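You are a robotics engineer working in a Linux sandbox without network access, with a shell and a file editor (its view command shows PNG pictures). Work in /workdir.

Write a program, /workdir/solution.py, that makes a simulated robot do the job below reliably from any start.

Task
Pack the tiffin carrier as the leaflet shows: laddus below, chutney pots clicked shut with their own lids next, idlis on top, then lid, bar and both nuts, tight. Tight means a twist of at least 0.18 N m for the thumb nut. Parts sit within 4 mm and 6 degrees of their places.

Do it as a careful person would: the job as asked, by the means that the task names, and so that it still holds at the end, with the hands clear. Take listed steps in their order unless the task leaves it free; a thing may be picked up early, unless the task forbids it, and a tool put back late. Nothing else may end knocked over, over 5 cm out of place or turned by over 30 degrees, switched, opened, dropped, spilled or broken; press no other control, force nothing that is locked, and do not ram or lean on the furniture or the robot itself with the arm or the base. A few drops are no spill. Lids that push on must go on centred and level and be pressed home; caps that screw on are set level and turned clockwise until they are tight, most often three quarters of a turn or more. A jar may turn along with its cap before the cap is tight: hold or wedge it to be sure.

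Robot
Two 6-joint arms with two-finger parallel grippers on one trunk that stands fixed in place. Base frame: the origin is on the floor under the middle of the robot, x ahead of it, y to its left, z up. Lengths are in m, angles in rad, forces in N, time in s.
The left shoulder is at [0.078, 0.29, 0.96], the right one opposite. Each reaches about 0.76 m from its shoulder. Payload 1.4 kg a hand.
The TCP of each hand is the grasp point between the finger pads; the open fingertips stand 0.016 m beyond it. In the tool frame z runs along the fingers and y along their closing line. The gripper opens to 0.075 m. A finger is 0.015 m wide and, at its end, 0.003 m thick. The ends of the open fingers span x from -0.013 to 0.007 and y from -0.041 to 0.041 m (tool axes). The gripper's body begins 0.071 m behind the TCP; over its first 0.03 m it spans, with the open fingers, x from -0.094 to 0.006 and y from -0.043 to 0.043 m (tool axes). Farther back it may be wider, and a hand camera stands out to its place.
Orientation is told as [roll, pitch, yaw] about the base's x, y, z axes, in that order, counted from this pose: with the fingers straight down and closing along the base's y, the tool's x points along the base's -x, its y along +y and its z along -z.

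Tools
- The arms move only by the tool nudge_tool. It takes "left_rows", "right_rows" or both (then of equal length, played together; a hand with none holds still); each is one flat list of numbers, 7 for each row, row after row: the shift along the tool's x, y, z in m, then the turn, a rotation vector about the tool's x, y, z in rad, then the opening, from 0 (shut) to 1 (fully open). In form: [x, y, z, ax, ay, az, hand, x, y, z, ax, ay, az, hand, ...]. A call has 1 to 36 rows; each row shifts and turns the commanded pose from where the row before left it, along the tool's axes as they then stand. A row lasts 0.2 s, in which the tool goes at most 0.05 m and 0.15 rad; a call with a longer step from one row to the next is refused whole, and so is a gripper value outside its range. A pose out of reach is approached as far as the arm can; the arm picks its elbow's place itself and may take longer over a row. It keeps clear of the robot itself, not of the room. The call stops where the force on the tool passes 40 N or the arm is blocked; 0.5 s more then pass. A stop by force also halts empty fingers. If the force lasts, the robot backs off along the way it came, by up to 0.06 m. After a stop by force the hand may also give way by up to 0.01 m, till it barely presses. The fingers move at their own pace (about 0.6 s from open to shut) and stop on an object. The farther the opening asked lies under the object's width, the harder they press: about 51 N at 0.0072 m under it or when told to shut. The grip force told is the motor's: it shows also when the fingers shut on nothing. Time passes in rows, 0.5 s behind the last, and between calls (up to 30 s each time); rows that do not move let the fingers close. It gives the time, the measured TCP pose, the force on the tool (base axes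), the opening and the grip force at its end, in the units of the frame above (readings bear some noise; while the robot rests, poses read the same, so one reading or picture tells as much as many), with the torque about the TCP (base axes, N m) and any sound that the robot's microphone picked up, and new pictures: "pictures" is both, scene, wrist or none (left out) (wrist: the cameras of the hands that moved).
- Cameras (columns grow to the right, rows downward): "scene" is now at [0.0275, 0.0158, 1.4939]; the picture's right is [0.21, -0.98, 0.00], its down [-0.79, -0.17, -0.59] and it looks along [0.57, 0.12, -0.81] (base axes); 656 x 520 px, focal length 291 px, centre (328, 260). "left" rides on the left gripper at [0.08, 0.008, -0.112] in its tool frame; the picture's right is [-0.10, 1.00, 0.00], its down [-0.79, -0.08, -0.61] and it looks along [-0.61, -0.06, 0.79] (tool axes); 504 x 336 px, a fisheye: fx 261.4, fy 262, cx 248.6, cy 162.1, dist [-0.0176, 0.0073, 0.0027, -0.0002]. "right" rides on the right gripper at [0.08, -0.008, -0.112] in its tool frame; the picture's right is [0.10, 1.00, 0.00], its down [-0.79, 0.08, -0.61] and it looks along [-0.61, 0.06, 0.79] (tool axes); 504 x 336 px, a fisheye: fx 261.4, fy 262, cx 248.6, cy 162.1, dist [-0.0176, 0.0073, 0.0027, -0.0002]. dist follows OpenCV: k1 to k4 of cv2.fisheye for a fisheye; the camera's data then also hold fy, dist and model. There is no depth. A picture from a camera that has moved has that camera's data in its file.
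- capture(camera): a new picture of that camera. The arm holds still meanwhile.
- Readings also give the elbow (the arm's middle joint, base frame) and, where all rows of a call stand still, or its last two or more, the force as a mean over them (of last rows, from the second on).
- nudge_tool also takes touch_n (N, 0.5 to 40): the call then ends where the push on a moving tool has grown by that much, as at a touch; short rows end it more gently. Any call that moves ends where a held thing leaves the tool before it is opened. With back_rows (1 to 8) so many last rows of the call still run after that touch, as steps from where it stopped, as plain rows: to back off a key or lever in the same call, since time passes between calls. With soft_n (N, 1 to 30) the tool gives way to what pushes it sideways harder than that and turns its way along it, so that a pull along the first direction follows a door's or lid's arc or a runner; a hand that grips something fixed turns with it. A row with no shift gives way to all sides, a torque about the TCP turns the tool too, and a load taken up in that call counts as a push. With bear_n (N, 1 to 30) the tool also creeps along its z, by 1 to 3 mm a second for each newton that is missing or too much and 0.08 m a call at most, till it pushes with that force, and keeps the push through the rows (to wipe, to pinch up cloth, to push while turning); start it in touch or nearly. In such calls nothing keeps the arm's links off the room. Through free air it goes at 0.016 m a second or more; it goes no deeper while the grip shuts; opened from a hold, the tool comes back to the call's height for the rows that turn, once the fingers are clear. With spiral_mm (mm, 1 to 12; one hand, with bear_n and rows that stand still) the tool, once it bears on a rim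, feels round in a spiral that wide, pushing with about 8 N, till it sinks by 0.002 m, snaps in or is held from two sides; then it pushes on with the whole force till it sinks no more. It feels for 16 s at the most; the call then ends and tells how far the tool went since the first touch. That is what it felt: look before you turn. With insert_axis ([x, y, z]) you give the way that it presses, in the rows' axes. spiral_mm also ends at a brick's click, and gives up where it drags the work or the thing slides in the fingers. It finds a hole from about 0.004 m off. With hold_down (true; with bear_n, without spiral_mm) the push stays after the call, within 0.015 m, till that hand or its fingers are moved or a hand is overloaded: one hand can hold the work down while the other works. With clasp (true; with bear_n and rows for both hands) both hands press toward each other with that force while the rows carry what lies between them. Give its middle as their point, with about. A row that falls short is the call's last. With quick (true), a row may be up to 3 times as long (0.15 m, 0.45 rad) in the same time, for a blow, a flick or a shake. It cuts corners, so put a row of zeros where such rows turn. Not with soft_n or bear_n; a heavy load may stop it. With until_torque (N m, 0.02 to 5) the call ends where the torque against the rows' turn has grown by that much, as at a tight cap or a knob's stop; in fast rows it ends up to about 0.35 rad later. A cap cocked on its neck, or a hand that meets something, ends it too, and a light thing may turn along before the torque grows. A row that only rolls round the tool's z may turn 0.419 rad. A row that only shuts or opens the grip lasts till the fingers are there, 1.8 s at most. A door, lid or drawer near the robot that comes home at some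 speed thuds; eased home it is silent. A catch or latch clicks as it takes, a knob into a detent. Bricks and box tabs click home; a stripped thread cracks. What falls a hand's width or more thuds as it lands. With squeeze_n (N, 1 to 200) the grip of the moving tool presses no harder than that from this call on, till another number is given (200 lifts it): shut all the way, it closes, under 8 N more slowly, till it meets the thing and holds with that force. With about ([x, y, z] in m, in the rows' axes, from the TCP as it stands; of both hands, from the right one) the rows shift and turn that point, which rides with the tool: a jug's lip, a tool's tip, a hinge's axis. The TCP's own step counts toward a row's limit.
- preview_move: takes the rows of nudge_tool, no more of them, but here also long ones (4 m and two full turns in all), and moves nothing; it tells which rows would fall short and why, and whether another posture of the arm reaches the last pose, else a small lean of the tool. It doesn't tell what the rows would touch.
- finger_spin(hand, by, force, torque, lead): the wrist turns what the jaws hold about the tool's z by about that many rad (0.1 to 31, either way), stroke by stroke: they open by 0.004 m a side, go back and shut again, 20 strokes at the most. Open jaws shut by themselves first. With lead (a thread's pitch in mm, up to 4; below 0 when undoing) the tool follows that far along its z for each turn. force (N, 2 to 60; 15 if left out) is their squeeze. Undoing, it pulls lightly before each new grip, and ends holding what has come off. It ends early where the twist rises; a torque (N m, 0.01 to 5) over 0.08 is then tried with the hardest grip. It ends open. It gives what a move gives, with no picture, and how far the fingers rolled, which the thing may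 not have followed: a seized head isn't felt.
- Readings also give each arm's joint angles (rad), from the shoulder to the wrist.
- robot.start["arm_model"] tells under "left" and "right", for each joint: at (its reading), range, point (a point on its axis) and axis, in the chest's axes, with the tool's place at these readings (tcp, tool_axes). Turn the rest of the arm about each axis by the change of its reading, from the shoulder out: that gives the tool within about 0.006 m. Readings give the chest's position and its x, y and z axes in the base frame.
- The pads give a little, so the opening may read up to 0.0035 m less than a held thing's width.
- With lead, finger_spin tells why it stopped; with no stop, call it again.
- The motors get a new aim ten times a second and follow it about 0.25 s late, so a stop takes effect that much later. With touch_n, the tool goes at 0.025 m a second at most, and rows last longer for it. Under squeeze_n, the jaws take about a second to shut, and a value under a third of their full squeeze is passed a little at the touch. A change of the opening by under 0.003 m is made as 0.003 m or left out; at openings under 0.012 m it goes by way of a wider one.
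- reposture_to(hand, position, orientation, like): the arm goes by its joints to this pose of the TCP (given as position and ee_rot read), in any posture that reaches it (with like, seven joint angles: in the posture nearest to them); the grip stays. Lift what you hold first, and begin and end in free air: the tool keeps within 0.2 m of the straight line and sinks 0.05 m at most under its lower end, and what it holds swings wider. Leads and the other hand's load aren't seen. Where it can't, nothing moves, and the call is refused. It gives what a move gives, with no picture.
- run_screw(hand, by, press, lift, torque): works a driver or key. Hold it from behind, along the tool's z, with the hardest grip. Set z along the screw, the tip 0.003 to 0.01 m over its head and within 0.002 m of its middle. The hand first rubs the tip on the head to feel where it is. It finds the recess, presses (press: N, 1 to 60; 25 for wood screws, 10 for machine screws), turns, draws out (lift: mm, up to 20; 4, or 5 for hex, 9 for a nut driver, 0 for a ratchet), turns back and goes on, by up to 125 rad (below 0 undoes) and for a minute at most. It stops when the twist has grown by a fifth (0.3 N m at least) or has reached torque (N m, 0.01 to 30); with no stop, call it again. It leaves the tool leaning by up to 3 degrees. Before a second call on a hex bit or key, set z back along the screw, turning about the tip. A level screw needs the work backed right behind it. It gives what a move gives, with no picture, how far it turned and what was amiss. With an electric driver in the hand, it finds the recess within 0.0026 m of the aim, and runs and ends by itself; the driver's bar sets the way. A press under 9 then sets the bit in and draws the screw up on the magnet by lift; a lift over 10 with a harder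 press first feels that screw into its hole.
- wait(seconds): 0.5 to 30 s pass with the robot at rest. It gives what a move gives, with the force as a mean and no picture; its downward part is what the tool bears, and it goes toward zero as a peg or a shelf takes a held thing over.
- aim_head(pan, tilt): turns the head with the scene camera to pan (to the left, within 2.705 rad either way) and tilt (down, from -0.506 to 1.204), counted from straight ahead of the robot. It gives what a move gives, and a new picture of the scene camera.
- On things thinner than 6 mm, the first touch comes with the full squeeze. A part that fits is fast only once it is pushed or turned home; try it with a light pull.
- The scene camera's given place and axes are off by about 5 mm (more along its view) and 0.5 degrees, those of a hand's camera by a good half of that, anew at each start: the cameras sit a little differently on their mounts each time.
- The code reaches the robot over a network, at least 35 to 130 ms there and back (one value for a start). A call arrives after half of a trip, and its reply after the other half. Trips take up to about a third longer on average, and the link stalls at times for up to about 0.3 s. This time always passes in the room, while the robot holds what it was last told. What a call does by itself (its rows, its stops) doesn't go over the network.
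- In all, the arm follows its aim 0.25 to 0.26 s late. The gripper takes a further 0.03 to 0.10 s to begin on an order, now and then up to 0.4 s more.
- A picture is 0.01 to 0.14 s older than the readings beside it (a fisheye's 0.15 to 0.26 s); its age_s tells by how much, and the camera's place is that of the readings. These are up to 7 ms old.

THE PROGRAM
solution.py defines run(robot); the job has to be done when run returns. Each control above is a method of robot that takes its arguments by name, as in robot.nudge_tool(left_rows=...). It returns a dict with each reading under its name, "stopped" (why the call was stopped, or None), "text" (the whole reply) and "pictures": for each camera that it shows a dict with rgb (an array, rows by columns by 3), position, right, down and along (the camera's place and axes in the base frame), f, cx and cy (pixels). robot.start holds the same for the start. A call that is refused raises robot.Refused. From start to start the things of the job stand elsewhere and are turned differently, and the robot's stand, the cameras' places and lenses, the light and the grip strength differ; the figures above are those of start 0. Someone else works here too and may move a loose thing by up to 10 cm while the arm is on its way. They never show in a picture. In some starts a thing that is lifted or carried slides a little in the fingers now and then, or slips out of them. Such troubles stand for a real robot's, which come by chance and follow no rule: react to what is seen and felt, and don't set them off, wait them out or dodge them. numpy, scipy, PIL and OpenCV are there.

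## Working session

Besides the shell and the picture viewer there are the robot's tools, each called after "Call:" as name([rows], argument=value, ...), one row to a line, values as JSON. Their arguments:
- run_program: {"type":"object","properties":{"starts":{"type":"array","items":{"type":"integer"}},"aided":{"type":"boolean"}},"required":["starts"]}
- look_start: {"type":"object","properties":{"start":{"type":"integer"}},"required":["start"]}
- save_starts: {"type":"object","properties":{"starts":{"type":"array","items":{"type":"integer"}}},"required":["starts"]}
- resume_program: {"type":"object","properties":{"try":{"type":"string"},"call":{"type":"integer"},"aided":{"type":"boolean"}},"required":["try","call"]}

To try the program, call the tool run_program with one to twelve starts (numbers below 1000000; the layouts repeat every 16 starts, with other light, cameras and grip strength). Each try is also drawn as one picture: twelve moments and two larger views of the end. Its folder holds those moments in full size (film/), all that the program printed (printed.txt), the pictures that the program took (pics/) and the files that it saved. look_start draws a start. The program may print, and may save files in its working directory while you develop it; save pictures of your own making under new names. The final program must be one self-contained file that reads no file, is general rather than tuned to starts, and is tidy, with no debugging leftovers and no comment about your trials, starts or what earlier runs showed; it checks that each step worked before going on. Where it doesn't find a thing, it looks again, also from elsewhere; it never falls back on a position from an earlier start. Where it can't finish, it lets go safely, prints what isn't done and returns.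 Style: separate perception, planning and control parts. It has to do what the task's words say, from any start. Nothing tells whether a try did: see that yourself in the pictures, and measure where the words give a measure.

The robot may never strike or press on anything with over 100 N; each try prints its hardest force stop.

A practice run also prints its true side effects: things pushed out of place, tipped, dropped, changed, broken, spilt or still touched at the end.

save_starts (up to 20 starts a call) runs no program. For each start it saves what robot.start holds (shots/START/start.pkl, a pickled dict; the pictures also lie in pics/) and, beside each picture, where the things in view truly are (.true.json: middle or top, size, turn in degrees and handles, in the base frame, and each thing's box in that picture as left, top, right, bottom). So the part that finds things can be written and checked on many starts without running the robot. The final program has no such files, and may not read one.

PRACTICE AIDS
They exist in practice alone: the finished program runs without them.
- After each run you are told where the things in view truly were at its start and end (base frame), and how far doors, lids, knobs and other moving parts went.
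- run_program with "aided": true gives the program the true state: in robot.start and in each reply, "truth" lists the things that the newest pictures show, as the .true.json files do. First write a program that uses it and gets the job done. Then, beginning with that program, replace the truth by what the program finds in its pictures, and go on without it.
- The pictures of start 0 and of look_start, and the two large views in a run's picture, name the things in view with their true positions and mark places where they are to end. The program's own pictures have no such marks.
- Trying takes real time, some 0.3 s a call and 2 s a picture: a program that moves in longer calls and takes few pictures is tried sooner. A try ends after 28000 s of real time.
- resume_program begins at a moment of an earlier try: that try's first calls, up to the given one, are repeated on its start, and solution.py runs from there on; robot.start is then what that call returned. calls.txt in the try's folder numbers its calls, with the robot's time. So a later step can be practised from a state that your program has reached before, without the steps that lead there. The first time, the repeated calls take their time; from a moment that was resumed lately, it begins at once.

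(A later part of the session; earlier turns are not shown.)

```bash
cd /workdir; for s in 2 3 5 7; do echo == $s; sed -n '/STEP 24/,$p' runs/022_start$s/log.txt | grep -E "STEP|spin|twist|>>|TRUE" | awk '{ if ($2=="twist") {printf "%s(%s) ", $3, $5; idle=$4; t=1} else { if (t) print "idle", idle; t=0; print substr($0,1,170)} }' | head -70; done 2>&1 | cut -c1-900 | head -150
```

```text
== 2
[736] STEP 24 running a nut down
[739]   spin 3.38 of 3.38 err [-0.1 -1.6 -1.5] twist -0.15 w 37.8 ['167.6', '167.5']
[744]    >> nudge_tool stopped in row 14 (right hand): the torque grew by the amount asked; the commanded pose is now the measured one ['stopped in row 14 (right hand): t
[744]   spin -1.42 of -3.40 err [0.1 2.3 0.2] twist -0.18 w 25.2 ['167.6', '167.5']
[744] TRUE frame [370. -20.] -48.0| tin(-1,-0,z9,y0) tin(-1,1,z54,y-1) tin(-1,1,z99,y-1) lid(-1,1,z144,y-1) laddu(-19,-19,z9,t15) idli(-24,-24,z105) laddu(-19,27,z8,t23) 
[744] STEP 25 running a nut down
[755]    >> nudge_tool stopped in row 3 (right hand): the torque grew by the amount asked; the commanded pose is now the measured one ['stopped in row 3 (right hand): the
[755]   spin -0.08 of -3.40 err [-0.5  0.1 -0.3] twist -0.22 w 25.3 ['167.5', '168.0']
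[755] TRUE frame [370. -20.] -48.0| tin(-1,-0,z9,y0) tin(-1,1,z54,y-1) tin(-1,1,z99,y-1) lid(-1,1,z144,y-1) laddu(-19,-19,z9,t15) idli(-24,-24,z105) laddu(-19,27,z8,t23) 
[755] STEP 26 tightening a nut
[759]   spin -0.95 of -0.95 err [1.4 0.4 3. ] twist 0.18 w 37.2 ['167.5', '168.0']
0.27(1.137) 0.29(1.112) 0.29(1.084) 0.33(1.061) 0.28(1.034) 0.30(1.009) 0.25(0.982) 0.30(0.962) 0.26(0.936) 0.30(0.912) 0.28(0.888) 0.27(0.864) 0.32(0.840) 0.29(0.814) 0.28(0.791) 0.24(0.764) 0.29(0.742) 0.30(0.711) 0.33(0.690) 0.28(0.664) 0.33(0.641) 0.31(0.613) 0.33(0.594) 0.29(0.569) 0.31(0.547) 0.32(0.518) 0.30(0.496) 0.31(0.472) 0.30(0.444) 0.33(0.425) 0.33(0.396) 0.29(0.378) 0.31(0.353) 0.34(0.327) 0.31(0.304) 0.33(0.279) 0.30(0.254) 0.31(0.231) 0.33(0.209) 0.31(0.181) 0.32(0.158) 0.38(0.132) 0.28(0.106) 0.33(0.083) 0.35(0.059) 0.30(0.035) 0.29(0.006) 0.29(-0.019) 0.33(-0.046) 0.34(-0.074) 0.33(-0.093) 0.40(0.102) 0.54(0.093) idle 0.17
[852] TRUE frame [407.  25.] -109.0| tin(0,0,z9,y0) tin(1,0,z54,y0) tin(1,0,z99,y0) lid(0,0,z144,y-1) laddu(-18,-33,z3,t38) idli(-22,-23,z105) laddu(-22,18,z9,t25) idli(2
[852] STEP 27 tightening a nut
0.38(1.161) 0.43(1.138) 0.39(1.114) 0.41(1.090) 0.41(1.066) 0.39(1.045) 0.44(1.019) 0.43(0.994) 0.43(0.971) 0.43(0.945) 0.41(0.922) 0.43(0.894) 0.44(0.866) 0.45(0.843) 0.44(0.822) 0.45(0.793) 0.42(0.765) 0.42(0.747) 0.50(0.720) idle 0.18
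[886] TRUE frame [406.  25.] -109.0| tin(-0,1,z9,y0) tin(1,1,z54,y-1) tin(1,1,z99,y-1) lid(1,1,z144,y-1) laddu(-19,-32,z3,t38) idli(-23,-23,z105) laddu(-22,19,z9,t25) idl
[886] STEP 28 tightening a nut
0.33(1.258) 0.51(1.255) idle 0.16
[904] TRUE frame [406.  25.] -109.0| tin(-0,1,z9,y0) tin(1,1,z54,y-1) tin(1,1,z99,y-1) lid(1,1,z144,y-1) laddu(-19,-32,z3,t38) idli(-23,-23,z105) laddu(-22,19,z9,t25) idl
== 3
[733] STEP 24 running a nut down
[736]   spin 3.39 of 3.39 err [-1.3 -2.  -1. ] twist -0.14 w 37.7 ['168.4', '167.8']
[741]   spin -3.40 of -3.40 err [-0.7 -2.  -0.3] twist 0.16 w 24.8 ['168.4', '167.9']
[744]   spin 3.39 of 3.39 err [-1.4 -1.9 -0.7] twist -0.11 w 37.7 ['168.4', '167.4']
[749]    >> nudge_tool stopped in row 15 (right hand): the torque grew by the amount asked; the commanded pose is now the measured one ['stopped in row 15 (right hand): t
[749]   spin -1.45 of -3.40 err [1.1 2.7 0.5] twist -0.16 w 25.3 ['168.4', '167.6']
[749] TRUE frame [371. -53.] 132.0| tin(-1,-1,z9,y0) tin(-1,-1,z54,y0) tin(-1,-1,z99,y1) lid(-1,-0,z144,y1) laddu(20,19,z13,t5) idli(-23,25,z105) laddu(25,-27,z13,t6) idl
[749] STEP 25 running a nut down
[760]   spin -3.40 of -3.40 err [ 1.4 -2.2 -0.5] twist 0.14 w 24.8 ['168.3', '167.6']
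[763]   spin 3.40 of 3.40 err [ 1.  -0.7  0.5] twist -0.07 w 37.7 ['167.8', '167.6']
[768]   spin -3.39 of -3.40 err [-0.  -1.3 -0. ] twist 0.22 w 24.8 ['167.8', '167.6']
[771]   spin 3.39 of 3.39 err [ 0.9 -0.7  0.4] twist -0.14 w 37.7 ['167.2', '167.6']
[777]    >> nudge_tool stopped in row 15 (right hand): the torque grew by the amount asked; the commanded pose is now the measured one ['stopped in row 15 (right hand): t
[777]   spin -1.51 of -3.40 err [2.5 3.8 0.2] twist -0.15 w 25.3 ['167.3', '167.6']
[777] TRUE frame [371. -53.] 132.0| tin(-1,-1,z9,y0) tin(-1,-1,z54,y0) tin(-1,-1,z99,y1) lid(-1,-1,z144,y1) laddu(20,19,z13,t7) idli(-23,25,z105) laddu(24,-27,z12,t8) idl
[777] STEP 26 tightening a nut
[781]   spin 0.49 of 0.49 err [ 0.1 -0.8 -0.9] twist -0.12 w 38.0 ['167.3', '167.6']
0.30(1.446) 0.30(1.429) 0.31(1.403) 0.33(1.377) 0.30(1.351) 0.40(1.328) idle 0.10
[798] TRUE frame [371. -52.] 132.0| tin(-1,-1,z9,y0) tin(-1,-1,z54,y0) tin(-1,-0,z99,y1) lid(-1,-0,z144,y1) laddu(19,19,z12,t8) idli(-23,25,z105) laddu(23,-26,z12,t9) idl
[798] STEP 27 tightening a nut
0.29(1.097) 0.54(1.088) idle 0.12
[816] TRUE frame [371. -52.] 133.0| tin(-1,-1,z9,y-1) tin(-1,-1,z54,y-1) tin(-1,-0,z99,y0) lid(-1,-0,z144,y0) laddu(19,19,z13,t7) idli(-24,26,z105) laddu(23,-27,z12,t9) i
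[816] STEP 28 tightening a nut
0.32(1.450) 0.32(1.436) 0.33(1.410) 0.32(1.386) 0.38(1.362) 0.37(1.337) 0.37(1.312) 0.43(1.286) 0.36(1.264) 0.27(1.236) 0.27(1.202) 0.27(1.181) 0.24(1.157) 0.25(1.132) 0.28(1.104) 0.28(1.087) 0.28(1.057) 0.28(1.029) 0.28(1.008) 0.27(0.980) 0.30(0.957) 0.28(0.937) 0.30(0.908) 0.29(0.889) 0.27(0.859) 0.28(0.838) 0.31(0.806) 0.31(0.785) 0.28(0.761) 0.30(0.738) 0.29(0.714) 0.26(0.689) 0.28(0.666) 0.31(0.638) 0.32(0.615) 0.29(0.589) 0.38(0.566) 0.40(0.549) 0.37(0.522) 0.35(0.494) 0.39(0.470) 0.36(0.443) 0.40(0.415) 0.41(0.392) 0.38(0.360) 0.35(0.341) 0.38(0.315) 0.45(0.294) idle 0.14
[879] TRUE frame [352. -84.] 94.0| tin(-1,-1,z9,y0) tin(-1,-1,z54,y0) tin(-1,0,z99,y0) lid(-1,0,z144,y0) laddu(22,19,z13,t5) idli(-22,23,z105) laddu(25,-24,z13,t8) idli(-
== 5
[826] STEP 24 running a nut down
[830]   spin 1.88 of 1.87 err [-0.4  1.   1.4] twist -0.11 w 37.8 ['169.5', '168.5']
[836]    >> nudge_tool stopped in row 4 (right hand): the torque grew by the amount asked; the commanded pose is now the measured one ['stopped in row 4 (right hand): the
[836]   spin -0.29 of -3.40 err [-0.9  1.1  0.2] twist -0.14 w 24.8 ['169.5', '168.5']
[836] TRUE frame [366. -60.] 125.0| tin(-1,-1,z9,y0) tin(0,0,z54,y1) tin(-1,-1,z99,y1) lid(-1,1,z144,y1) laddu(20,22,z14,t2) idli(-24,22,z105) laddu(26,-23,z14,t3) idli(-
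[836] STEP 25 running a nut down
[847]   spin -3.40 of -3.40 err [-0.6 -0.  -1. ] twist 0.16 w 24.8 ['169.5', '168.5']
[850]   spin 3.40 of 3.41 err [ 1.6 -0.3  0.5] twist -0.17 w 37.8 ['168.9', '168.5']
[855]    >> nudge_tool stopped in row 29 (right hand): the torque grew by the amount asked; the commanded pose is now the measured one ['stopped in row 29 (right hand): t
[855]   spin -3.29 of -3.40 err [ 0.5  0.3 -0.5] twist -0.14 w 24.8 ['168.9', '168.5']
[855] TRUE frame [366. -60.] 125.0| tin(-1,-1,z9,y0) tin(0,0,z54,y0) tin(0,0,z99,y0) lid(0,0,z144,y0) laddu(19,22,z13,t5) idli(-23,22,z105) laddu(25,-24,z12,t7) idli(-26,
[855] STEP 26 tightening a nut
[859]   spin 2.30 of 2.31 err [-0.2 -2.1 -0.1] twist -0.16 w 37.8 ['168.9', '168.5']
0.29(1.427) 0.37(1.403) 0.34(1.380) 0.35(1.355) 0.33(1.333) 0.35(1.310) 0.35(1.286) 0.38(1.261) 0.33(1.239) 0.37(1.207) 0.35(1.188) 0.36(1.165) 0.37(1.138) 0.31(1.113) 0.38(1.090) 0.38(1.069) 0.37(1.045) 0.39(1.017) 0.36(0.996) 0.35(0.966) 0.38(0.947) 0.40(0.919) 0.42(0.894) 0.41(0.869) 0.39(0.842) 0.35(0.823) 0.40(0.796) 0.42(0.771) 0.41(0.744) 0.44(0.720) 0.41(0.697) 0.41(0.676) 0.44(0.649) 0.46(0.629) 0.46(0.601) 0.45(0.578) 0.46(0.548) 0.45(0.531) 0.48(0.503) 0.51(0.476) idle 0.19
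[909] TRUE frame [366. -59.] 124.0| tin(-1,-1,z9,y0) tin(-1,-1,z54,y0) tin(-1,-1,z99,y0) lid(0,0,z144,y0) laddu(19,21,z13,t6) idli(-23,21,z105) laddu(23,-24,z12,t7) idli(
[909] STEP 27 tightening a nut
0.37(1.071) 0.48(1.064) idle 0.15
[928] TRUE frame [366. -59.] 124.0| tin(-1,-1,z9,y0) tin(-1,-1,z54,y0) tin(-1,-1,z99,y0) lid(0,0,z144,y0) laddu(18,22,z13,t5) idli(-24,22,z105) laddu(23,-24,z12,t7) idli(
[928] STEP 28 tightening a nut
0.32(1.410) 0.48(1.399) idle 0.13
[946] TRUE frame [366. -59.] 124.0| tin(-1,-1,z9,y0) tin(-1,-1,z54,y0) tin(-1,-1,z99,y0) lid(0,0,z144,y0) laddu(19,21,z13,t5) idli(-24,22,z105) laddu(23,-24,z12,t7) idli(
== 7
[1236] STEP 24 running a nut down
[1239]   spin 3.25 of 3.25 err [-1.  -5.2 -0.8] twist -0.12 w 37.3 ['167.6', '168.3']
[1245]   spin -3.25 of -3.25 err [-0.9  0.4 -1.2] twist 0.18 w 24.8 ['167.7', '168.3']
[1248]   spin 3.24 of 3.23 err [-0.4 -4.1 -0.3] twist -0.16 w 37.7 ['167.2', '168.3']
[1256]   spin -3.24 of -3.25 err [-1.3 -0.1 -0.9] twist 0.17 w 24.6 ['167.3', '168.3']
[1259]   spin 3.29 of 3.30 err [-0.6 -4.1 -0.4] twist -0.16 w 37.5 ['166.8', '168.3']
[1264]    >> nudge_tool stopped in row 12 (right hand): the torque grew by the amount asked; the commanded pose is now the measured one ['stopped in row 12 (right hand): 
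[1264]   spin -1.30 of -3.30 err [ 1.2  1.7 -1. ] twist -0.16 w 24.8 ['166.8', '168.3']
[1264] TRUE frame [369.  28.] -38.0| tin(1,-0,z9,y0) tin(0,0,z54,y1) tin(1,1,z99,y0) lid(1,-0,z144,y0) laddu(-17,-19,z9,t20) idli(-22,22,z105) laddu(-17,32,z4,t35) idli(2
[1264] STEP 25 running a nut down
[1275]   spin -3.40 of -3.40 err [-2.1 -0.4 -1.3] twist 0.17 w 24.8 ['166.7', '168.3']
[1278]   spin 3.39 of 3.40 err [-0.1 -4.2 -1.3] twist -0.17 w 37.7 ['166.7', '167.8']
[1284]    >> nudge_tool stopped in row 3 (right hand): the torque grew by the amount asked; the commanded pose is now the measured one ['stopped in row 3 (right hand): th
[1284]   spin -0.18 of -3.40 err [0.  0.1 0.1] twist -0.24 w 25.3 ['166.7', '167.8']
[1284] TRUE frame [369.  28.] -38.0| tin(1,-0,z9,y0) tin(0,0,z54,y1) tin(1,1,z99,y0) lid(1,-0,z144,y0) laddu(-17,-19,z9,t21) idli(-22,22,z105) laddu(-17,32,z4,t35) idli(2
[1284] STEP 26 tightening a nut
[1288]   spin -0.84 of -0.84 err [ 0.6  3.5 -1.5] twist 0.13 w 37.3 ['166.7', '167.8']
0.24(1.543) 0.24(1.516) 0.29(1.492) 0.25(1.469) 0.23(1.446) 0.24(1.421) 0.30(1.395) 0.28(1.372) 0.26(1.344) 0.23(1.321) 0.29(1.295) 0.28(1.274) 0.28(1.243) 0.31(1.221) 0.30(1.196) 0.29(1.176) 0.35(1.145) 0.30(1.125) 0.29(1.096) 0.31(1.075) 0.29(1.053) 0.32(1.024) 0.35(1.005) 0.33(0.975) 0.30(0.956) 0.34(0.928) 0.35(0.899) 0.36(0.878) 0.32(0.850) 0.31(0.831) 0.36(0.804) 0.33(0.781) 0.35(0.754) 0.35(0.734) 0.38(0.706) 0.35(0.684) 0.37(0.656) 0.38(0.631) 0.40(0.608) 0.41(0.585) 0.40(0.559) 0.41(0.539) 0.35(0.510) 0.38(0.487) 0.38(0.459) 0.39(0.438) 0.37(0.406) 0.42(0.386) 0.42(0.355) 0.44(0.329) 0.45(0.309) idle 0.14
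[1352] TRUE frame [368.  28.] -41.0| tin(1,-1,z9,y0) tin(0,0,z54,y1) tin(0,0,z99,y1) lid(1,-1,z144,y1) laddu(-18,-18,z9,t21) idli(-23,22,z105) laddu(-18,32,z4,t35) idli(2
[1352] STEP 27 tightening a nut
0.35(1.242) 0.54(1.235) idle 0.16
[1371] TRUE frame [368.  27.] -40.0| tin(0,0,z9,y0) tin(0,0,z54,y1) tin(0,0,z99,y0) lid(0,0,z144,y0) laddu(-18,-25,z9,t15) idli(-23,23,z105) laddu(-18,28,z8,t26) idli(26,
[1371] STEP 28 tightening a nut
0.32(1.560) 0.43(1.544) 0.46(1.518) idle 0.14
[1390] TRUE frame [368.  27.] -40.0| tin(0,0,z9,y0) tin(0,0,z54,y1) tin(0,0,z99,y0) lid(0,0,z144,y0) laddu(-18,-25,z9,t15) idli(-23,23,z105) laddu(-18,28,z8,t26) idli(26,
```

```bash
cd /workdir && sed -n '/STEP 15/,/\[445\]/p' runs/022_start4/log.txt | grep -v pulse | cut -c1-230 | head -90
```

```text
[373] STEP 15 the top tin
[374]   move r 32 [ 209. -300. 1000.] err [-0.6 -0.4  0.2] 0.3deg dq [ 3. -2.  0.  2.  6.  2.] bend 1.72 F [0.2, 0.6, -0.9] w 0.0
[375]   move l 29 [528. 248. 818.] err [-2.1  0.2 -3.5] 0.3deg dq [-0.  1. 12. -7. -1. -1.] bend 0.97 F [-4.9, -0.2, -1.1] w 18.3
[376] look l cam 0.4mm 0.12deg tra:100 fra:80(3.8,0.3) idl:94 redC:100(3.8,0.5) pot:58(3.8,0.3) div:75 div:70(3.8,0.3)
[377]   move l 7 [531. 247. 788.] err [0.9 0.1 0.2] 0.2deg dq [ 0. -0.  0. -3.  2. -1.] bend 1.01 F [-0.7, 0.5, -0.6] w 18.3
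[378] look l cam 0.6mm 0.08deg tra:100 fra:94 idl:69 div:64 div:61
[380]   move l 6 [529. 248. 818.] err [-1.4  1.1 -0.2] 0.3deg dq [-1. -2.  4.  2.  2.  0.] bend 0.97 F [-1.1, -0.3, -2.3] w 3.2
[381] look l cam 0.2mm 0.04deg tra:100 fra:79 idl:93 redC:100 pot:62 div:59(0.6,1.2) div:63
[382]   move l 21 [374.  -2. 947.] err [ 0.2  0.1 -2.2] 0.4deg dq [-1.  7. -3.  2. -1. -1.] bend 0.88 F [0.9, -0.3, -1.9] w 3.2
[383] look l cam 1.2mm 0.11deg redC:77(1.4,0.1) greC:76(1.6,0.2) pot:82(1.5,0.1) div:70(0.3,0.3)
[384]   move l 12 [304. -45. 939.] err [ 0.4 -1.4  0. ] 0.3deg dq [-0.  5. -8.  2. -2.  4.] bend 1.03 F [0.0, -0.2, -1.2] w 3.2
[385] look l cam 0.0mm 0.00deg div:71(0.1,0.1)
[386]   move l 4 [304. -45. 929.] err [ 0.1 -1.3 -0. ] 0.2deg dq [ 0.  4. -6.  1. -4. -0.] bend 1.08 F [1.4, -1.2, -1.8] w 3.2
[387] look l cam 0.0mm 0.00deg div:70(0.2,0.1)
[390]   move l 8 [304. -43. 919.] err [ 0.2 -0.4  1.5] 0.3deg dq [ 0. -4.  1. -2. -0.  0.] bend 1.08 F [1.1, -0.9, -0.5] w 3.2
[391] look l cam 0.0mm 0.00deg div:81(0.6,0.2)
[392]   move l 7 [304. -43. 891.] err [ 0.4 -0.4  0.1] 0.3deg dq [ 0. -2.  4. -6.  1.  1.] bend 1.21 F [-1.2, 1.1, -2.1] w 3.2
[393] look l cam 0.8mm 0.06deg fra:87 div:78(0.3,0.2)
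[394]   move l 4 [304. -44. 883.] err [ 0.8 -1.5  2.1] 0.4deg dq [ 1. -1. -5. -0.  2.  3.] bend 1.22 F [2.9, -2.5, -0.3] w 3.2
[394]   LEAVE divided tin [-1.9  0.4 -0.8  0.2  6.5  2.1]
[397]   move l 11 [304. -45. 945.] err [ 0.4 -0.8  5.6] 0.5deg dq [ -0.  -6. -12.   9.  -1.  -1.] bend 1.02 F [0.6, -1.4, 1.2] w 12.2
[398] look l cam 0.7mm 0.09deg tra:95 fra:74(1.2,0.4) idl:100 idl:100 bar:100 div:92(2.1,0.6)
[398]   APPROVE divided tin [-0.6  0.7 -0.4  2.   3.4 -2.7] 0.92
[398] CHECKPOINT 15
[398] TRUE frame [374. -42.] -48.0| tin(1,1,z9,y0) tin(0,0,z54,y0) tin(0,0,z99,y0) laddu(-22,-22,z15,t1) laddu(-25,26,z12,t7) laddu(24,20,z13,t7) laddu(23,-21,z14,t2) pot(-28,1,z60) pot(26,1,z60)
[398] STEP 16 idli 1
[399]   move l 31 [138. 477. 989.] err [-1.5 -2.6 -0.7] 0.3deg dq [-0. -8. 10.  2. -0. -2.] bend 1.65 F [-0.6, -1.5, -1.9] w 12.2
[400]   move r 20 [ 430. -244.  803.] err [-2.3 -0.6 -0.8] 0.3deg dq [-1. -2.  7.  0. -2.  1.] bend 1.43 F [-3.7, 0.5, -1.3] w 52.2
[401] look r cam 0.9mm 0.10deg tra:100 idl:100 idl:100 idl:90 bar:94
[402]   move r 7 [ 433. -243.  770.] err [1.2 0.6 0.2] 0.3deg dq [ 1.  0. -2. -1. -1. -4.] bend 1.46 F [-3.1, -0.6, -1.1] w 52.2
[404] look r cam 1.1mm 0.12deg tra:84 idl:93 idl:100 idl:97 bar:94
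[406]   move r 7 [ 434. -244.  803.] err [ 2.1  0.3 -0.2] 0.2deg dq [-1.  4. -6. -2. -0. -0.] bend 1.42 F [4.3, 0.6, -0.6] w 35.1
[407] look r cam 0.3mm 0.06deg tra:97 idl:100(0.7,0.4) idl:100 idl:93 bar:93
[408]   move r 27 [392. -40. 922.] err [-1.  -0.2 -1.2] 0.3deg dq [-0. -2.  6. -3. -4. -2.] bend 1.08 F [0.1, 0.7, -0.3] w 35.1
[409] look r cam 0.9mm 0.10deg tra:100 tra:100 fra:63(1.0,0.1) div:91(1.0,0.3) lid:82
[411]   move r 10 [393. -41. 877.] err [-1.  -0.1 -1.4] 0.5deg dq [ 0.  4. -3.  5. -3. -0.] bend 1.24 F [2.5, 1.8, 0.0] w 35.1
[412] look r cam 0.4mm 0.07deg tra:100 tra:100 fra:52 idl:69(0.9,1.1) div:54 lid:70
[415]   move r 4 [394. -42. 873.] err [-0.  -0.4  0.7] 0.2deg dq [ 0. -3.  2. -0.  2. -2.] bend 1.29 F [-3.7, -4.0, -2.0] w 35.1
[415]   LEAVE idli [-0.4 -0.1  2.7 -2.2  0.2  1.9]
[418]   move r 10 [394. -40. 920.] err [-0.2  0.6 -2.1] 0.6deg dq [ 1.  8. -5.  5. -0. -6.] bend 1.15 F [2.7, 1.4, -2.0] w 41.8
[419] look r cam 0.3mm 0.06deg tra:100 tra:100 idl!22 div!32 lid:82
[419]   LOCATE idli
[420]   move r 24 [365. -20. 935.] err [-0.5  0.6 -1.2] 0.4deg dq [ 2.  0.  4. -4. -3. -5.] bend 0.92 F [-1.5, -2.5, -0.9] w 43.2
[421] look r cam 0.2mm 0.07deg tra:100 tra:71 fra:92(1.3,2.4) idl!27 bar:86 div!25(1.2,2.4)
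[422]   move r 10 [338. -75. 998.] err [-0.1 -1.   3.1] 0.5deg dq [-1. -8. -0.  2.  0. -5.] bend 1.36 F [-1.2, -1.2, -1.2] w 43.2
[423] look r cam 0.5mm 0.08deg fra:95 idl!20 bar:85 pot:88 div!17
[424]   move r 18 [ 393. -166. 1043.] err [ 0.7 -0.8  0.5] 0.3deg dq [ -3.   7. -11.   9.  -0.  -1.] bend 1.12 F [1.0, -0.1, -0.1] w 43.2
[425] look r cam 0.4mm 0.04deg fra:92 idl!26 div!22 div:89
[426]   move r 10 [ 353. -130.  989.] err [0.2 0.4 2.1] 0.4deg dq [ 2. -4. -2. -2.  3.  5.] bend 1.81 F [-1.6, -0.3, -2.1] w 43.2
[427] look r cam 0.1mm 0.14deg fra:95 div!20
[428]   move r 25 [377. -25. 968.] err [0.4 1.4 0.8] 0.5deg dq [ 2. -1. -1. -4.  0. -4.] bend 0.61 F [4.5, 3.7, 2.8] w 43.2
[429] look r cam 0.3mm 0.10deg tra:100 tra:100 fra:96 idl!23 idl:93 bar:95 nut:91 nut:90 div!17 lid:84
[430]   move r 17 [ 441. -271.  886.] err [-0.3 -0.4  0.1] 0.2deg dq [-0. -1.  1.  0.  2.  2.] bend 1.45 F [-2.1, -0.8, -1.6] w 43.2
[431] look r cam 0.3mm 0.06deg tra:100 idl:100 idl:100 idl:93 bar:91 nut:100 nut:100
[432]   move r 15 [ 490. -305.  882.] err [-0.  -0.1 -1. ] 0.1deg dq [-0.  3. -1.  0.  0. -1.] bend 0.63 F [-1.2, -0.5, -0.3] w 43.2
[433] look r cam 0.6mm 0.09deg tra:98 idl:100 idl:100 bar:90 nut:87 nut:100
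[434]   move r 31 [ 354. -358.  926.] err [ 1.3 -0.8  0.7] 0.1deg dq [-2.  6. -7.  2. -1. -0.] bend 2.13 F [0.3, 0.1, -0.8] w 43.2
[435] look r cam 0.3mm 0.08deg tra:100 fra:63 idl:100 idl:97 idl:100 bar:95 nut:92 nut:90
[436]   move r 16 [303. -91. 955.] err [-0.2 -1.8  0.5] 0.2deg dq [-3. -4.  3.  2.  2.  0.] bend 1.49 F [1.0, 2.0, -0.2] w 43.2
[437] look r cam 0.2mm 0.08deg tra:100 fra:92 idl!23 idl:93 bar:93 pot:75 div!23 div:85
[438]   move r 17 [367. -40. 924.] err [-1.1  1.3 -0.5] 0.2deg dq [ 3.  0.  2. -2. -2.  5.] bend 0.78 F [1.7, 1.8, 0.4] w 43.2
[439] look r cam 0.5mm 0.08deg tra:85 fra:73 idl!33 div!19
[440]   move r 15 [ 268. -126.  902.] err [-1.1 -1.1  0.3] 0.1deg dq [-0. -7.  3.  5. -0.  1.] bend 2.25 F [1.1, 0.1, 0.1] w 43.2
[441] look r cam 0.3mm 0.09deg tra:100 fra:84 idl:100 bar:89 pot:59 div!23 div:67
[441] the idli is not to be seen
[441]   LOCATE idli
[442]   move r 12 [363. -35. 918.] err [-0.9 -0.2 -1.2] 0.2deg dq [1. 1. 2. 1. 0. 1.] bend 1.42 F [-0.6, 0.0, -0.6] w 43.2
[443] look r cam 0.6mm 0.05deg fra:85 idl!27 div!19
[444]   move r 9 [345. -72. 994.] err [0.4 0.7 0.4] 0.1deg dq [ 1.  4. -6.  4. -0. -0.] bend 1.30 F [2.1, 1.4, -0.6] w 43.2
[445] look r cam 0.5mm 0.06deg tra:100 tra:55 fra:96 idl!20 bar:92 div!18
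```

```bash
cd /workdir && sed -n '/STEP 22/,/\[1100\]/p' runs/022_start8/log.txt | grep -E "STEP|spin|>>|TRUE|nut does" | cut -c1-150 | awk 'NR<12 || NR>52' | head -75
```

```text
[663] STEP 22 putting on a nut
[691]   spin -3.35 of -3.35 err [-0.1 -1.1 -1.8] twist 0.14 w 24.5 []
[696]   spin 3.36 of 3.35 err [-0.8  0.7 -1.2] twist -0.15 w 37.3 ['172.5']
[702]   spin -3.40 of -3.40 err [-2.1 -1.  -1.5] twist 0.21 w 25.6 ['172.5']
[705]   spin 3.38 of 3.37 err [ 1.1  0.3 -1.3] twist -0.14 w 37.4 ['171.9']
[711]   spin -3.39 of -3.40 err [-2.3 -0.1 -1.3] twist 0.16 w 24.8 ['172.6']
[714]   spin 3.39 of 3.38 err [ 0.7  0.3 -1. ] twist -0.13 w 37.8 ['172.0']
[720]   spin -3.40 of -3.40 err [-2.1 -0.7 -1.6] twist 0.21 w 25.2 ['172.1']
[723]   spin 3.41 of 3.41 err [ 0.2  0.3 -1.2] twist -0.13 w 37.3 ['171.6']
[728]   spin -3.40 of -3.40 err [-2.2  0.3 -1.4] twist 0.11 w 24.8 ['172.0']
[731]   spin 3.41 of 3.40 err [ 0.4 -0.2 -1.4] twist -0.15 w 38.0 ['171.4']
[991] TRUE frame [368. -23.] -46.0| tin(1,1,z9,y0) tin(0,0,z54,y0) tin(1,0,z99,y0) lid(0,0,z144,y-1) laddu(-32,-18,z4,t34) idli(27,-24,z105) laddu(-29
[991] STEP 25 running a nut down
[1001]    >> nudge_tool stopped in row 15 (right hand): the torque grew by the amount asked; the commanded pose is now the measured one ['stopped in r
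[1001]   spin -1.57 of -3.40 err [-2.2  1.3  0.2] twist -0.22 w 25.2 ['169.4', '168.0']
[1005]   spin 1.57 of 1.56 err [ 0.2  0.8 -0.2] twist -0.11 w 37.1 ['169.4', '168.0']
[1010]    >> nudge_tool stopped in row 3 (right hand): the torque grew by the amount asked; the commanded pose is now the measured one ['stopped in ro
[1010]   spin -0.08 of -3.40 err [ 0.3 -0.5  0.1] twist -0.24 w 25.4 ['169.5', '168.0']
[1014]   spin 0.09 of 0.08 err [ 0.6  0.1 -0.7] twist -0.11 w 37.3 ['169.5', '168.0']
[1019]    >> nudge_tool stopped in row 3 (right hand): the torque grew by the amount asked; the commanded pose is now the measured one ['stopped in ro
[1019]   spin -0.11 of -3.40 err [ 0.4 -1.   0. ] twist -0.29 w 25.4 ['169.5', '167.9']
[1023]   spin 0.11 of 0.10 err [-0.8 -0.6 -1.6] twist -0.16 w 37.3 ['169.5', '167.9']
[1027]    >> nudge_tool stopped in row 3 (right hand): the torque grew by the amount asked; the commanded pose is now the measured one ['stopped in ro
[1027]   spin -0.09 of -3.40 err [ 0.3 -0.8  0.1] twist -0.29 w 25.4 ['169.5', '167.9']
[1031]   spin 0.08 of 0.08 err [ 0.   0.1 -0.7] twist -0.10 w 37.3 ['169.5', '167.9']
[1035]    >> nudge_tool stopped in row 15 (right hand): the torque grew by the amount asked; the commanded pose is now the measured one ['stopped in r
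[1035]   spin -1.55 of -3.40 err [-0.5  2.4  0.3] twist -0.19 w 25.2 ['169.5', '167.9']
[1039]   spin 1.54 of 1.53 err [-1.2 -0.2 -1.5] twist -0.15 w 38.0 ['169.5', '167.9']
[1044]    >> nudge_tool stopped in row 6 (right hand): the torque grew by the amount asked; the commanded pose is now the measured one ['stopped in ro
[1044]   spin -0.53 of -3.40 err [-0.4 -0.4 -0.2] twist -0.21 w 25.2 ['169.5', '167.9']
[1048]   spin 0.51 of 0.51 err [ 0.3  0.2 -0.8] twist -0.15 w 37.1 ['169.5', '167.9']
[1052]    >> nudge_tool stopped in row 3 (right hand): the torque grew by the amount asked; the commanded pose is now the measured one ['stopped in ro
[1052]   spin -0.09 of -3.40 err [ 0.4 -0.6  0.2] twist -0.26 w 25.2 ['169.5', '167.9']
[1056]   spin 0.08 of 0.08 err [-0.  -1.4 -1. ] twist -0.16 w 37.3 ['169.5', '167.9']
[1060]    >> nudge_tool stopped in row 3 (right hand): the torque grew by the amount asked; the commanded pose is now the measured one ['stopped in ro
[1060]   spin -0.07 of -3.40 err [-0.   0.1  0.1] twist -0.26 w 25.4 ['169.6', '167.9']
[1064]   spin 0.06 of 0.06 err [ 0.1 -1.1 -1.9] twist -0.11 w 37.3 ['169.6', '167.9']
[1069]    >> nudge_tool stopped in row 3 (right hand): the torque grew by the amount asked; the commanded pose is now the measured one ['stopped in ro
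[1069]   spin -0.07 of -3.40 err [-0.5  0.3 -0. ] twist -0.25 w 25.6 ['169.5', '167.9']
[1073]   spin 0.04 of 0.04 err [-0.7 -0.8 -1.2] twist -0.10 w 37.3 ['169.5', '167.9']
[1077]    >> nudge_tool stopped in row 3 (right hand): the torque grew by the amount asked; the commanded pose is now the measured one ['stopped in ro
[1077]   spin -0.13 of -3.40 err [ 0.1  0.1 -0.1] twist -0.20 w 25.6 ['169.6', '167.9']
[1081]   spin 0.12 of 0.12 err [ 1.1  0.  -1.4] twist -0.09 w 37.4 ['169.6', '167.9']
[1086]    >> nudge_tool stopped in row 3 (right hand): the torque grew by the amount asked; the commanded pose is now the measured one ['stopped in ro
[1086]   spin -0.06 of -3.40 err [-0.3 -0.2 -0.2] twist -0.23 w 25.6 ['169.7', '167.9']
[1090]   spin 0.07 of 0.07 err [ 0.3 -0.8 -1.5] twist -0.12 w 37.4 ['169.7', '167.9']
[1094]    >> nudge_tool stopped in row 3 (right hand): the torque grew by the amount asked; the commanded pose is now the measured one ['stopped in ro
[1094]   spin -0.08 of -3.40 err [-1.4  0.4 -0.1] twist -0.25 w 25.4 ['169.6', '167.9']
[1098]   spin 0.06 of 0.06 err [-0.3 -0.6 -1.2] twist -0.12 w 37.3 ['169.6', '167.9']
```

```bash
cd /workdir && cat dev/ov.py | head -30; python3 dev/ov.py 1.4 2 022_start4:409:412:419:421
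```

```text
# usage: ov.py scale cols run:call ...   overlay of the belief after the look
exec(open('/workdir/dev/lib.py').read())
ims=[]
for spec in sys.argv[3:]:
    run,*ns=spec.split(':'); ns=list(map(int,ns)); S=snaps(run,ns)
    for n in ns:
        cam,shot,w=S[n]; p=w.develop(cam,shot); w.observe(p,2); im=overlay(w,p,2)
        im=cv2.resize(im,(int(504*float(sys.argv[1])),int(336*float(sys.argv[1]))),interpolation=cv2.INTER_AREA); cv2.putText(im,'%s %d'%(run,n),(5,18),0,.55,(0,255,255),2); ims.append(im)
tile(ims,int(sys.argv[2]))
```

View /workdir/dev/v.png

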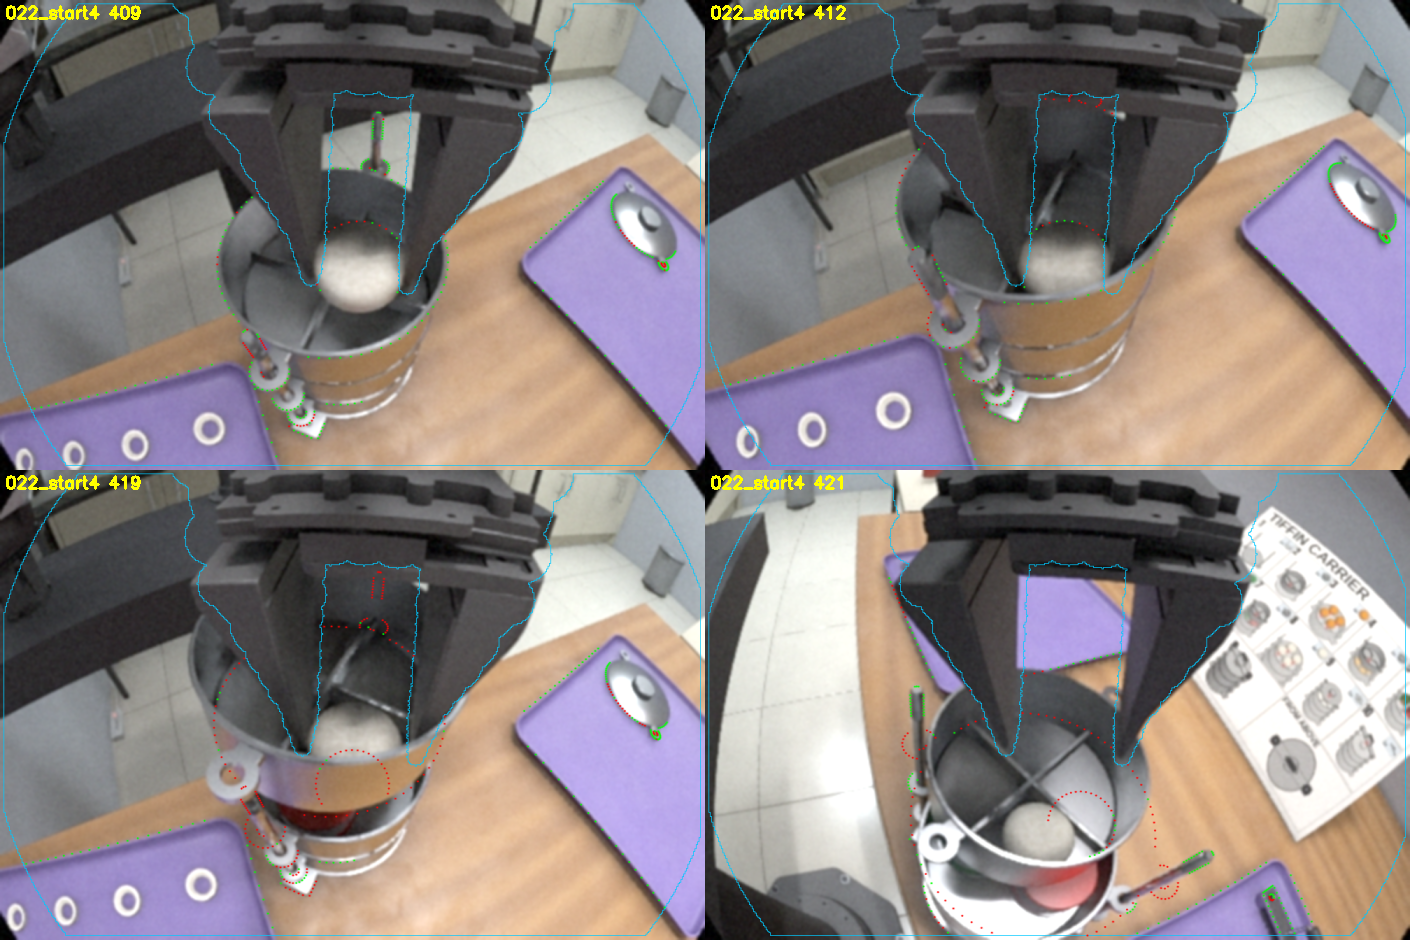

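```bash
cd /workdir && cat src/f_plan.py
```

```text
# =====================================================================================
# Planning: room for the hand, ways between poses, viewpoints, and how to hold things.
# A hand pose is planned as x, y, z, roll, pitch, yaw (see hand_pose).
# =====================================================================================

AMPLE_ROOM = 0.03
HOVER = 0.035           # a hand stops this far above a thing to look at it
ARM_LENGTH = 0.3        # weighs a turn of the hand against a shift
TRUNK_FRONT, TRUNK_TOP = 0.10, 1.0
SIDE_ROOM = {"left": 0.25, "right": 0.10}   # how far past the outer edge of the trays an arm may swing
BACK_ROOM = 0.07                            # and how far past their far edge


def spheres_round(cans):
    """Small spheres along the lower and upper edges of cans."""
    rings = [ring(np.array([x, y, z]), r - 0.002, "", max(6, int(r / 0.0016)))[0]
             for x, y, _, r, bottom, top in cans for z in {bottom + 0.002, max(top - 0.002, bottom + 0.002)}]
    points = np.vstack(rings)
    return np.c_[points, np.full(len(points), 0.002)]


def distance_to_cans(spheres, cans):
    """Least gap between each set of spheres and the cans, which count as standing on the table."""
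    flat = np.float32(spheres.reshape(-1, 4))
    gaps = np.full(len(flat), AMPLE_ROOM, np.float32)
    index = np.arange(len(flat))
    x, y, z, r = flat.T
    for cx, cy, inner, outer, _, top in np.float32(cans[np.argsort(-cans[:, 5])]):
        low = z - r < top + AMPLE_ROOM
        if not low.all():
            index, x, y, z, r = (a[low] for a in (index, x, y, z, r))
        rho = np.sqrt((x - cx) ** 2 + (y - cy) ** 2)
        near = np.flatnonzero(rho - r < outer + AMPLE_ROOM)
        side = np.maximum(rho[near] - outer, inner - rho[near] if inner > 0 else -1)
        above = z[near] - top
        here = np.hypot(np.maximum(side, 0), np.maximum(above, 0)) + np.minimum(np.maximum(side, above), 0) - r[near]
        gaps[index[near]] = np.minimum(gaps[index[near]], here)
    return gaps.reshape(spheres.shape[:-1]).min(-1)


def screened(points, eye, spheres):
    """Which points lie behind a sphere, seen from the eye."""
    rays, centres = unit(points - eye), spheres[:, :3] - eye
    along = np.clip(rays @ centres.T, 0, np.linalg.norm(points - eye, axis=1)[:, None])
    return ((centres ** 2).sum(1) - 2 * along * (rays @ centres.T) + along ** 2 < (spheres[:, 3] + 0.004) ** 2).any(1)


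def path_length(way):
    steps = np.diff(way, axis=-2)
    return np.maximum(np.linalg.norm(steps[..., :3], axis=-1), ARM_LENGTH * np.linalg.norm(steps[..., 3:], axis=-1))


def subdivided(way, parts):
    t = (np.arange(parts) / parts)[:, None]
    legs = way[..., :-1, None, :] * (1 - t) + way[..., 1:, None, :] * t
    return np.concatenate([legs.reshape(way.shape[:-2] + (-1, 6)), way[..., -1:, :]], -2)


class Goal:
    """A place for a thing, on another thing or else in the base frame; it is reached from this far above."""

    def __init__(self, base, offset, lift, cost=0.0):
        self.base, self.offset, self.lift, self.cost = base, offset, lift, cost

    @property
    def pose(self):
        return self.base.pose @ self.offset if self.base else self.offset

    def moved(self, by):
        return Goal(self.base, self.offset @ by, self.lift, self.cost)

    def above(self, height):
        return self.pose @ pose(p=EZ * height)


class Planner:
    def __init__(self, world):
        self.world = world
        self.unknown_top = TABLE_Z + ROD_TOP     # things not found yet may stand this high
        self.dice = np.random.default_rng(0)

    def load(self, hand):
        """Spheres round what the hand holds, in its tool frame."""
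        held = [thing for thing in self.world.things if thing.holder == hand]
        return np.vstack([np.zeros((0, 4))] + [carried(t.pose, spheres_round(t.part.cans())) for t in held])

    def obstacles(self, hand, without=()):
        world = self.world
        without = [*without] + [thing for thing in world.things if thing.holder == hand]
        cans = [world.cans(without)] + [placed_cans(thing.part.fittings(), thing.pose) for thing in world.things
                                        if thing.packed and thing not in without]
        x, y = np.linspace(-1, 1, 21) * (TRAY_HALF_X - 0.006), np.linspace(-1, 1, 21) * (TRAY_HALF_Y - 0.006)
        rim = np.vstack([grid(x, y[[0, -1]], [0]), grid(x[[0, -1]], y, [0])])
        for tray in world.all(Tray):
            cans.append(np.c_[apply(tray.pose, rim)[:, :2], np.tile([0, 0.008, 0, TABLE_Z + TRAY_RIM - 0.004], (len(rim), 1))])
        cans.append([[*arm.kin.shoulder[:2], 0, 0.055, 0, 1.05] for arm in world.arms.values()])
        return np.vstack(cans)

    def room(self, hand, T, opening, cans, load=np.zeros((0, 4))):
        """For each of a stack of hand poses: the least gap to anything, and the joints' slack."""
        arm = self.world.arms[hand]
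        q = arm.solve(T)
        slack, gaps = arm.kin.slack(q), np.full(T.shape[:-2], -AMPLE_ROOM)
        reached = slack > -0.2
        own = carried(T[reached], np.vstack([hand_spheres(opening), load]))
        links = arm.link_spheres(q[reached])
        lowest = (own[..., 2] - own[..., 3]).min(-1)
        over_table = lowest - self.unknown_top
        over_table = np.where((self.unknown_top > TABLE_Z) | (over_table < 0), over_table, 3 * over_table)
        trunk = (np.maximum(own[..., 0] - TRUNK_FRONT, own[..., 2] - TRUNK_TOP) - own[..., 3]).min(-1)
        whole = np.concatenate([own[:, ::6], own[:, -len(load) - 12:], links], 1)
        gaps[reached] = np.min([distance_to_cans(own, cans), distance_to_cans(links[:, 9:], cans), over_table, trunk,
                                self.inside_bounds(whole), self.from_other_arm(hand, whole)], 0)
        return gaps, slack

    def inside_bounds(self, spheres):
        trays = np.array([tray.pose[:2, 3] for tray in self.world.all(Tray)])
        if len(trays) < 2:
            return np.full(len(spheres), AMPLE_ROOM)
        x, y, z, r = np.moveaxis(spheres, -1, 0)
        left = trays[:, 1].max() + TRAY_HALF_Y + SIDE_ROOM["left"] - y
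        right = y - (trays[:, 1].min() - TRAY_HALF_Y - SIDE_ROOM["right"])
        back = trays[:, 0].max() + TRAY_HALF_X + BACK_ROOM - x
        return (np.minimum(np.minimum(left, right), back) - r).min(-1) + 0.02

    def from_other_arm(self, hand, spheres):
        other = self.world.arms[other_hand(hand)].spheres()
        other = np.vstack([other[:-30:5], other[-30:]])
        gaps = np.full(len(spheres), AMPLE_ROOM)
        near = np.flatnonzero(np.abs(spheres[..., 1, None] - np.percentile(other[:, 1], [0, 50, 100])).min((1, 2)) < 0.14)
        for chunk in np.array_split(near, len(near) // 200 + 1):
            part = spheres[chunk]
            squares = ((part[..., :3] ** 2).sum(-1)[..., None] + (other[:, :3] ** 2).sum(-1)
                       - 2 * part[..., :3] @ other[:, :3].T)
            gaps[chunk] = (np.sqrt(np.abs(squares)) - part[..., 3:] - other[:, 3]).min((1, 2), initial=1.0) - 0.01
        return gaps

    def route(self, hand, goal, opening):
        """Corners of a clear way from where the hand is to the goal; a load is kept about level."""
        ends = np.array([hand_coordinates(self.world.arms[hand].tool()), hand_coordinates(goal)])
        cans, load = self.obstacles(hand), self.load(hand)
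        end_gaps, end_slack = self.room(hand, hand_pose(ends), opening, cans, load)
        if end_slack[1] < -0.02:
            raise Setback(f"the {hand} hand cannot reach that far")
        end_slack = np.maximum(end_slack, -0.05)

        def fault(ways, parts):
            poses = subdivided(ways, parts)
            gaps, slack = self.room(hand, hand_pose(poses), opening, cans, load)
            away = [np.linalg.norm(poses[..., :3] - end[:3], axis=-1) for end in ends]
            wanted = np.minimum(np.minimum(*(g - 0.002 + 0.2 * d for g, d in zip(end_gaps, away))), 0.018)
            return np.maximum((wanted - gaps).max(-1), 0) + 0.4 * np.maximum(min(0.06, *end_slack) - 0.005 - slack.min(-1), 0)

        if fault(ends[None], 30)[0] == 0:
            return ends
        middle = ends + [[0.15], [-0.15]] * (ends[1] - ends[0]) + [0, 0, 0.03, 0, 0, 0]
        spread = np.tile([0.06, 0.05, 0.05, 0.0, 0.05 if len(load) else 0.2, 0.3], (2, 1))
        best, least = None, np.inf
        for round_ in range(9):
            corners = middle + spread * self.dice.normal(size=(50, 2, 6)) * self.dice.uniform(0.2, 1.2, (50, 1, 1))
            ways = np.concatenate([np.tile(ends[:1], (50, 1, 1)), corners, np.tile(ends[1:], (50, 1, 1))], 1)
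            faults = fault(ways, 10)
            costs = 40 * faults + path_length(ways).sum(-1)
            order = np.argsort(costs)
            if costs[order[0]] < least:
                best, least, left_over = ways[order[0]], costs[order[0]], faults[order[0]]
            if left_over == 0 and round_ >= 1:
                break
            middle, spread = (best[1:3] + corners[order[:5]].mean(0)) / 2, spread * 0.85
        if left_over > 0.008:
            raise Setback(f"the {hand} hand finds no clear way")
        return best

    def timed(self, hand, way, opening, pace):
        """One pose for each row: slow where there is little room and toward the ends."""
        dense = subdivided(way, 24)
        along = np.r_[0, np.cumsum(path_length(dense))]
        gaps = self.room(hand, hand_pose(dense), opening, self.obstacles(hand), self.load(hand))[0]
        limits = np.clip(gaps, min(0.006, pace), pace)
        limits = (limits + 0.4 * np.abs(along[:, None] - along)).min(1)
        marks = [0.0]
        while marks[-1] < along[-1]:
            ease = min(0.004 + 0.7 * marks[-1], 0.0012 + 0.55 * (along[-1] - marks[-1]))
            marks.append(min(marks[-1] + min(np.interp(marks[-1], along, limits), ease), along[-1]))
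        return hand_pose(np.array([np.interp(marks[1:] or [0.0], along, column) for column in dense.T]).T)

    def poses_facing(self, hand, point, distances, opening, n=1200):
        """Hand poses with room round them, drawn at random, from which its camera looks toward a point."""
        arm, draw = self.world.arms[hand], self.dice.uniform
        outward = bearing(point - arm.kin.shoulder)
        R = (about(2, outward + draw(-0.4, 0.4, n)) @ about(1, -draw(-0.2, 0.6, n))
             @ about(0, draw(-0.25, 0.25, n)) @ about(2, draw(-1.3, 1.3, n)) @ FINGERS_DOWN)
        rays = unit([-0.33, 0, 0.94]) * draw(*distances, (n, 1))
        T = np.tile(np.eye(4), (n, 1, 1))
        T[:, :3, :3] = R
        T[:, :3, 3] = point - (R @ (arm.mount()[:3, 3] + rays)[..., None])[..., 0]
        T = T[(arm.slack(T) > 0.1) & ((R @ unit(rays)[..., None])[:, 2, 0] < -0.35)]
        return T[self.room(hand, T, opening, self.obstacles(hand), self.load(hand))[0] > 0.025]

    def clearest(self, hand, T, things, opening):
        """Of a stack of hand poses, the one with room round it from which most of these things show."""
        world, arm = self.world, self.world.arms[hand]
        if len(T) == 0:
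            return None
        gaps, slack = self.room(hand, T, opening, self.obstacles(hand), self.load(hand))
        held = [thing for thing in world.things if thing.holder == hand]
        standing = world.cans(held + [thing for thing in things if not thing.part.period])

        def shown(tool):
            camera, count = tool @ arm.mount(), 0
            spheres = carried(tool, hand_spheres(opening)[:-len(CAMERA_BOOM)])
            cans = np.vstack([standing] + [placed_cans(thing.part.cans(), tool @ thing.pose) for thing in held])
            for thing in things:
                points = apply(thing.pose, joined(thing.part.outline(apply(inverse(thing.pose), camera[:3, 3])))[0])
                count += ((np.abs(unit(apply(inverse(camera), points))[:, :2]) < (0.75, 0.55)).all(1)
                          & ~screened(points, camera[:3, 3], spheres)
                          & ~hidden(points + 0.001 * EZ, camera[:3, 3], cans, -0.0007)).sum()
            return count

        return max(T[(gaps > 0.012) & (slack > 0.05)], key=shown, default=None)

    def viewpoints(self, hand, point, distances, count, opening=MAX_OPENING):
        """Hand poses, as unlike each other as may be, from which its camera has a point in plain view."""
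        arm, T = self.world.arms[hand], self.poses_facing(hand, point, distances, opening)
        if len(T) == 0:
            return []
        q = arm.solve(T) * [2, 2, 2, 1.5, 1.5, 0.7]
        chosen = [np.linalg.norm(q - np.median(q, 0), axis=1).argmin()]
        while len(chosen) < count:
            chosen.append(np.linalg.norm(q[:, None] - q[chosen], axis=2).min(1).argmax())
        tour = chosen[:1]
        while set(chosen) - set(tour):
            tour.append(min(set(chosen) - set(tour), key=lambda i: np.linalg.norm(q[i] - q[tour[-1]])))
        return list(T[tour])

    def ease(self, hand, T, opening, cans, lift, lean=0.1):
        """How well poses suit the hand, as a gap in m: room round it, and reach there and lifted, where it may lean."""
        arm = self.world.arms[hand]
        raised = T.copy()
        raised[..., 2, 3] += lift
        q = arm.solve(T)
        ease = 0.1 * np.minimum(arm.kin.slack(q), arm.slack(raised) + 0.02 + lean) - 0.001
        fit = ease > 0
        ease[fit] = np.minimum(ease[fit], self.room(hand, T[fit], opening, cans)[0])
        awkward = 0.0003 * np.nan_to_num(4 * q[..., 4] ** 2 + q[..., 5] ** 2) + 0.014 * (1 + T[..., 2, 2])
        return np.minimum(ease, 0.009 + 0.1 * ease) - awkward * np.clip(ease / 0.01, 0.2, 1.0)

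    def goal_ease(self, hand, part, goal, holds, without=()):
        """Ease of each hold at a goal, for each turn of the part."""
        T = goal.pose @ part.turns()[:, None] @ holds
        cans, lean = self.obstacles(hand, without), 0.0 if part.hole is not None else 0.1
        return self.ease(hand, T, part.width + part.release, cans, goal.lift, lean) - goal.cost

    def best_hold(self, hand, things, goals):
        """The ease, the thing and the hold (in its frame) that suit the hand best for one of the goals."""
        part, choices = things[0].part, []
        holds, turns = part.holds(), part.turns()
        at_goal = np.max([self.goal_ease(hand, part, goal, holds, things).max(0) for goal in goals], 0)
        for thing in things:
            at_start = self.ease(hand, thing.pose @ turns[:, None] @ holds, thing.opening, self.obstacles(hand, [thing]), HOVER)
            ease = -0.003 * np.logaddexp(-at_start.max(0) / 0.003, -at_goal / 0.003)
            best = ease.argmax()
            choices.append((ease[best], thing, turns[at_start[:, best].argmax()] @ holds[best]))
        return max(choices, key=lambda choice: choice[0])

    def best_push(self, hand, top, without):
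        """The pose of the shut hand that has its fingertips' corner on a point, to push it down."""
        T = hand_pose(grid([top[0]], [top[1]], [top[2]], [0], [-0.2, -0.3, -0.4], np.arange(24) * np.pi / 12))
        T = T @ pose(p=-FINGERTIP[0])
        return T[self.ease(hand, T, 0.0, self.obstacles(hand, without), HOVER).argmax()]

    def stroke(self, hand, place, hold, opening, without=()):
        """The longest clockwise turn that a hand can make round a place: the place's pose at its start, and its angle."""
        outward = bearing(place - self.world.arms[hand].kin.shoulder) - hand_coordinates(hold)[5]
        T = np.array([flat_pose(*place, outward + yaw) for yaw in np.linspace(-1.7, 1.7, 69)])
        gaps, slack = self.room(hand, T @ hold, opening, self.obstacles(hand, without))
        runs = ndimage.label((gaps > 0.002) & (slack > 0.12))[0]
        longest = np.flatnonzero(runs == np.bincount(runs, runs > 0).argmax())
        return T[longest[-1]], 0.05 * (len(longest) - 1) * runs.any()

    def best_goal(self, hand, thing, goals):
        """The goal for a held thing, and its turn there, that suit the hand best."""
        ease = np.array([self.goal_ease(hand, thing.part, goal, inverse(thing.pose)[None])[:, 0] for goal in goals])
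        i, j = np.unravel_index(ease.argmax(), ease.shape)
        return goals[i].moved(thing.part.turns()[j])
```

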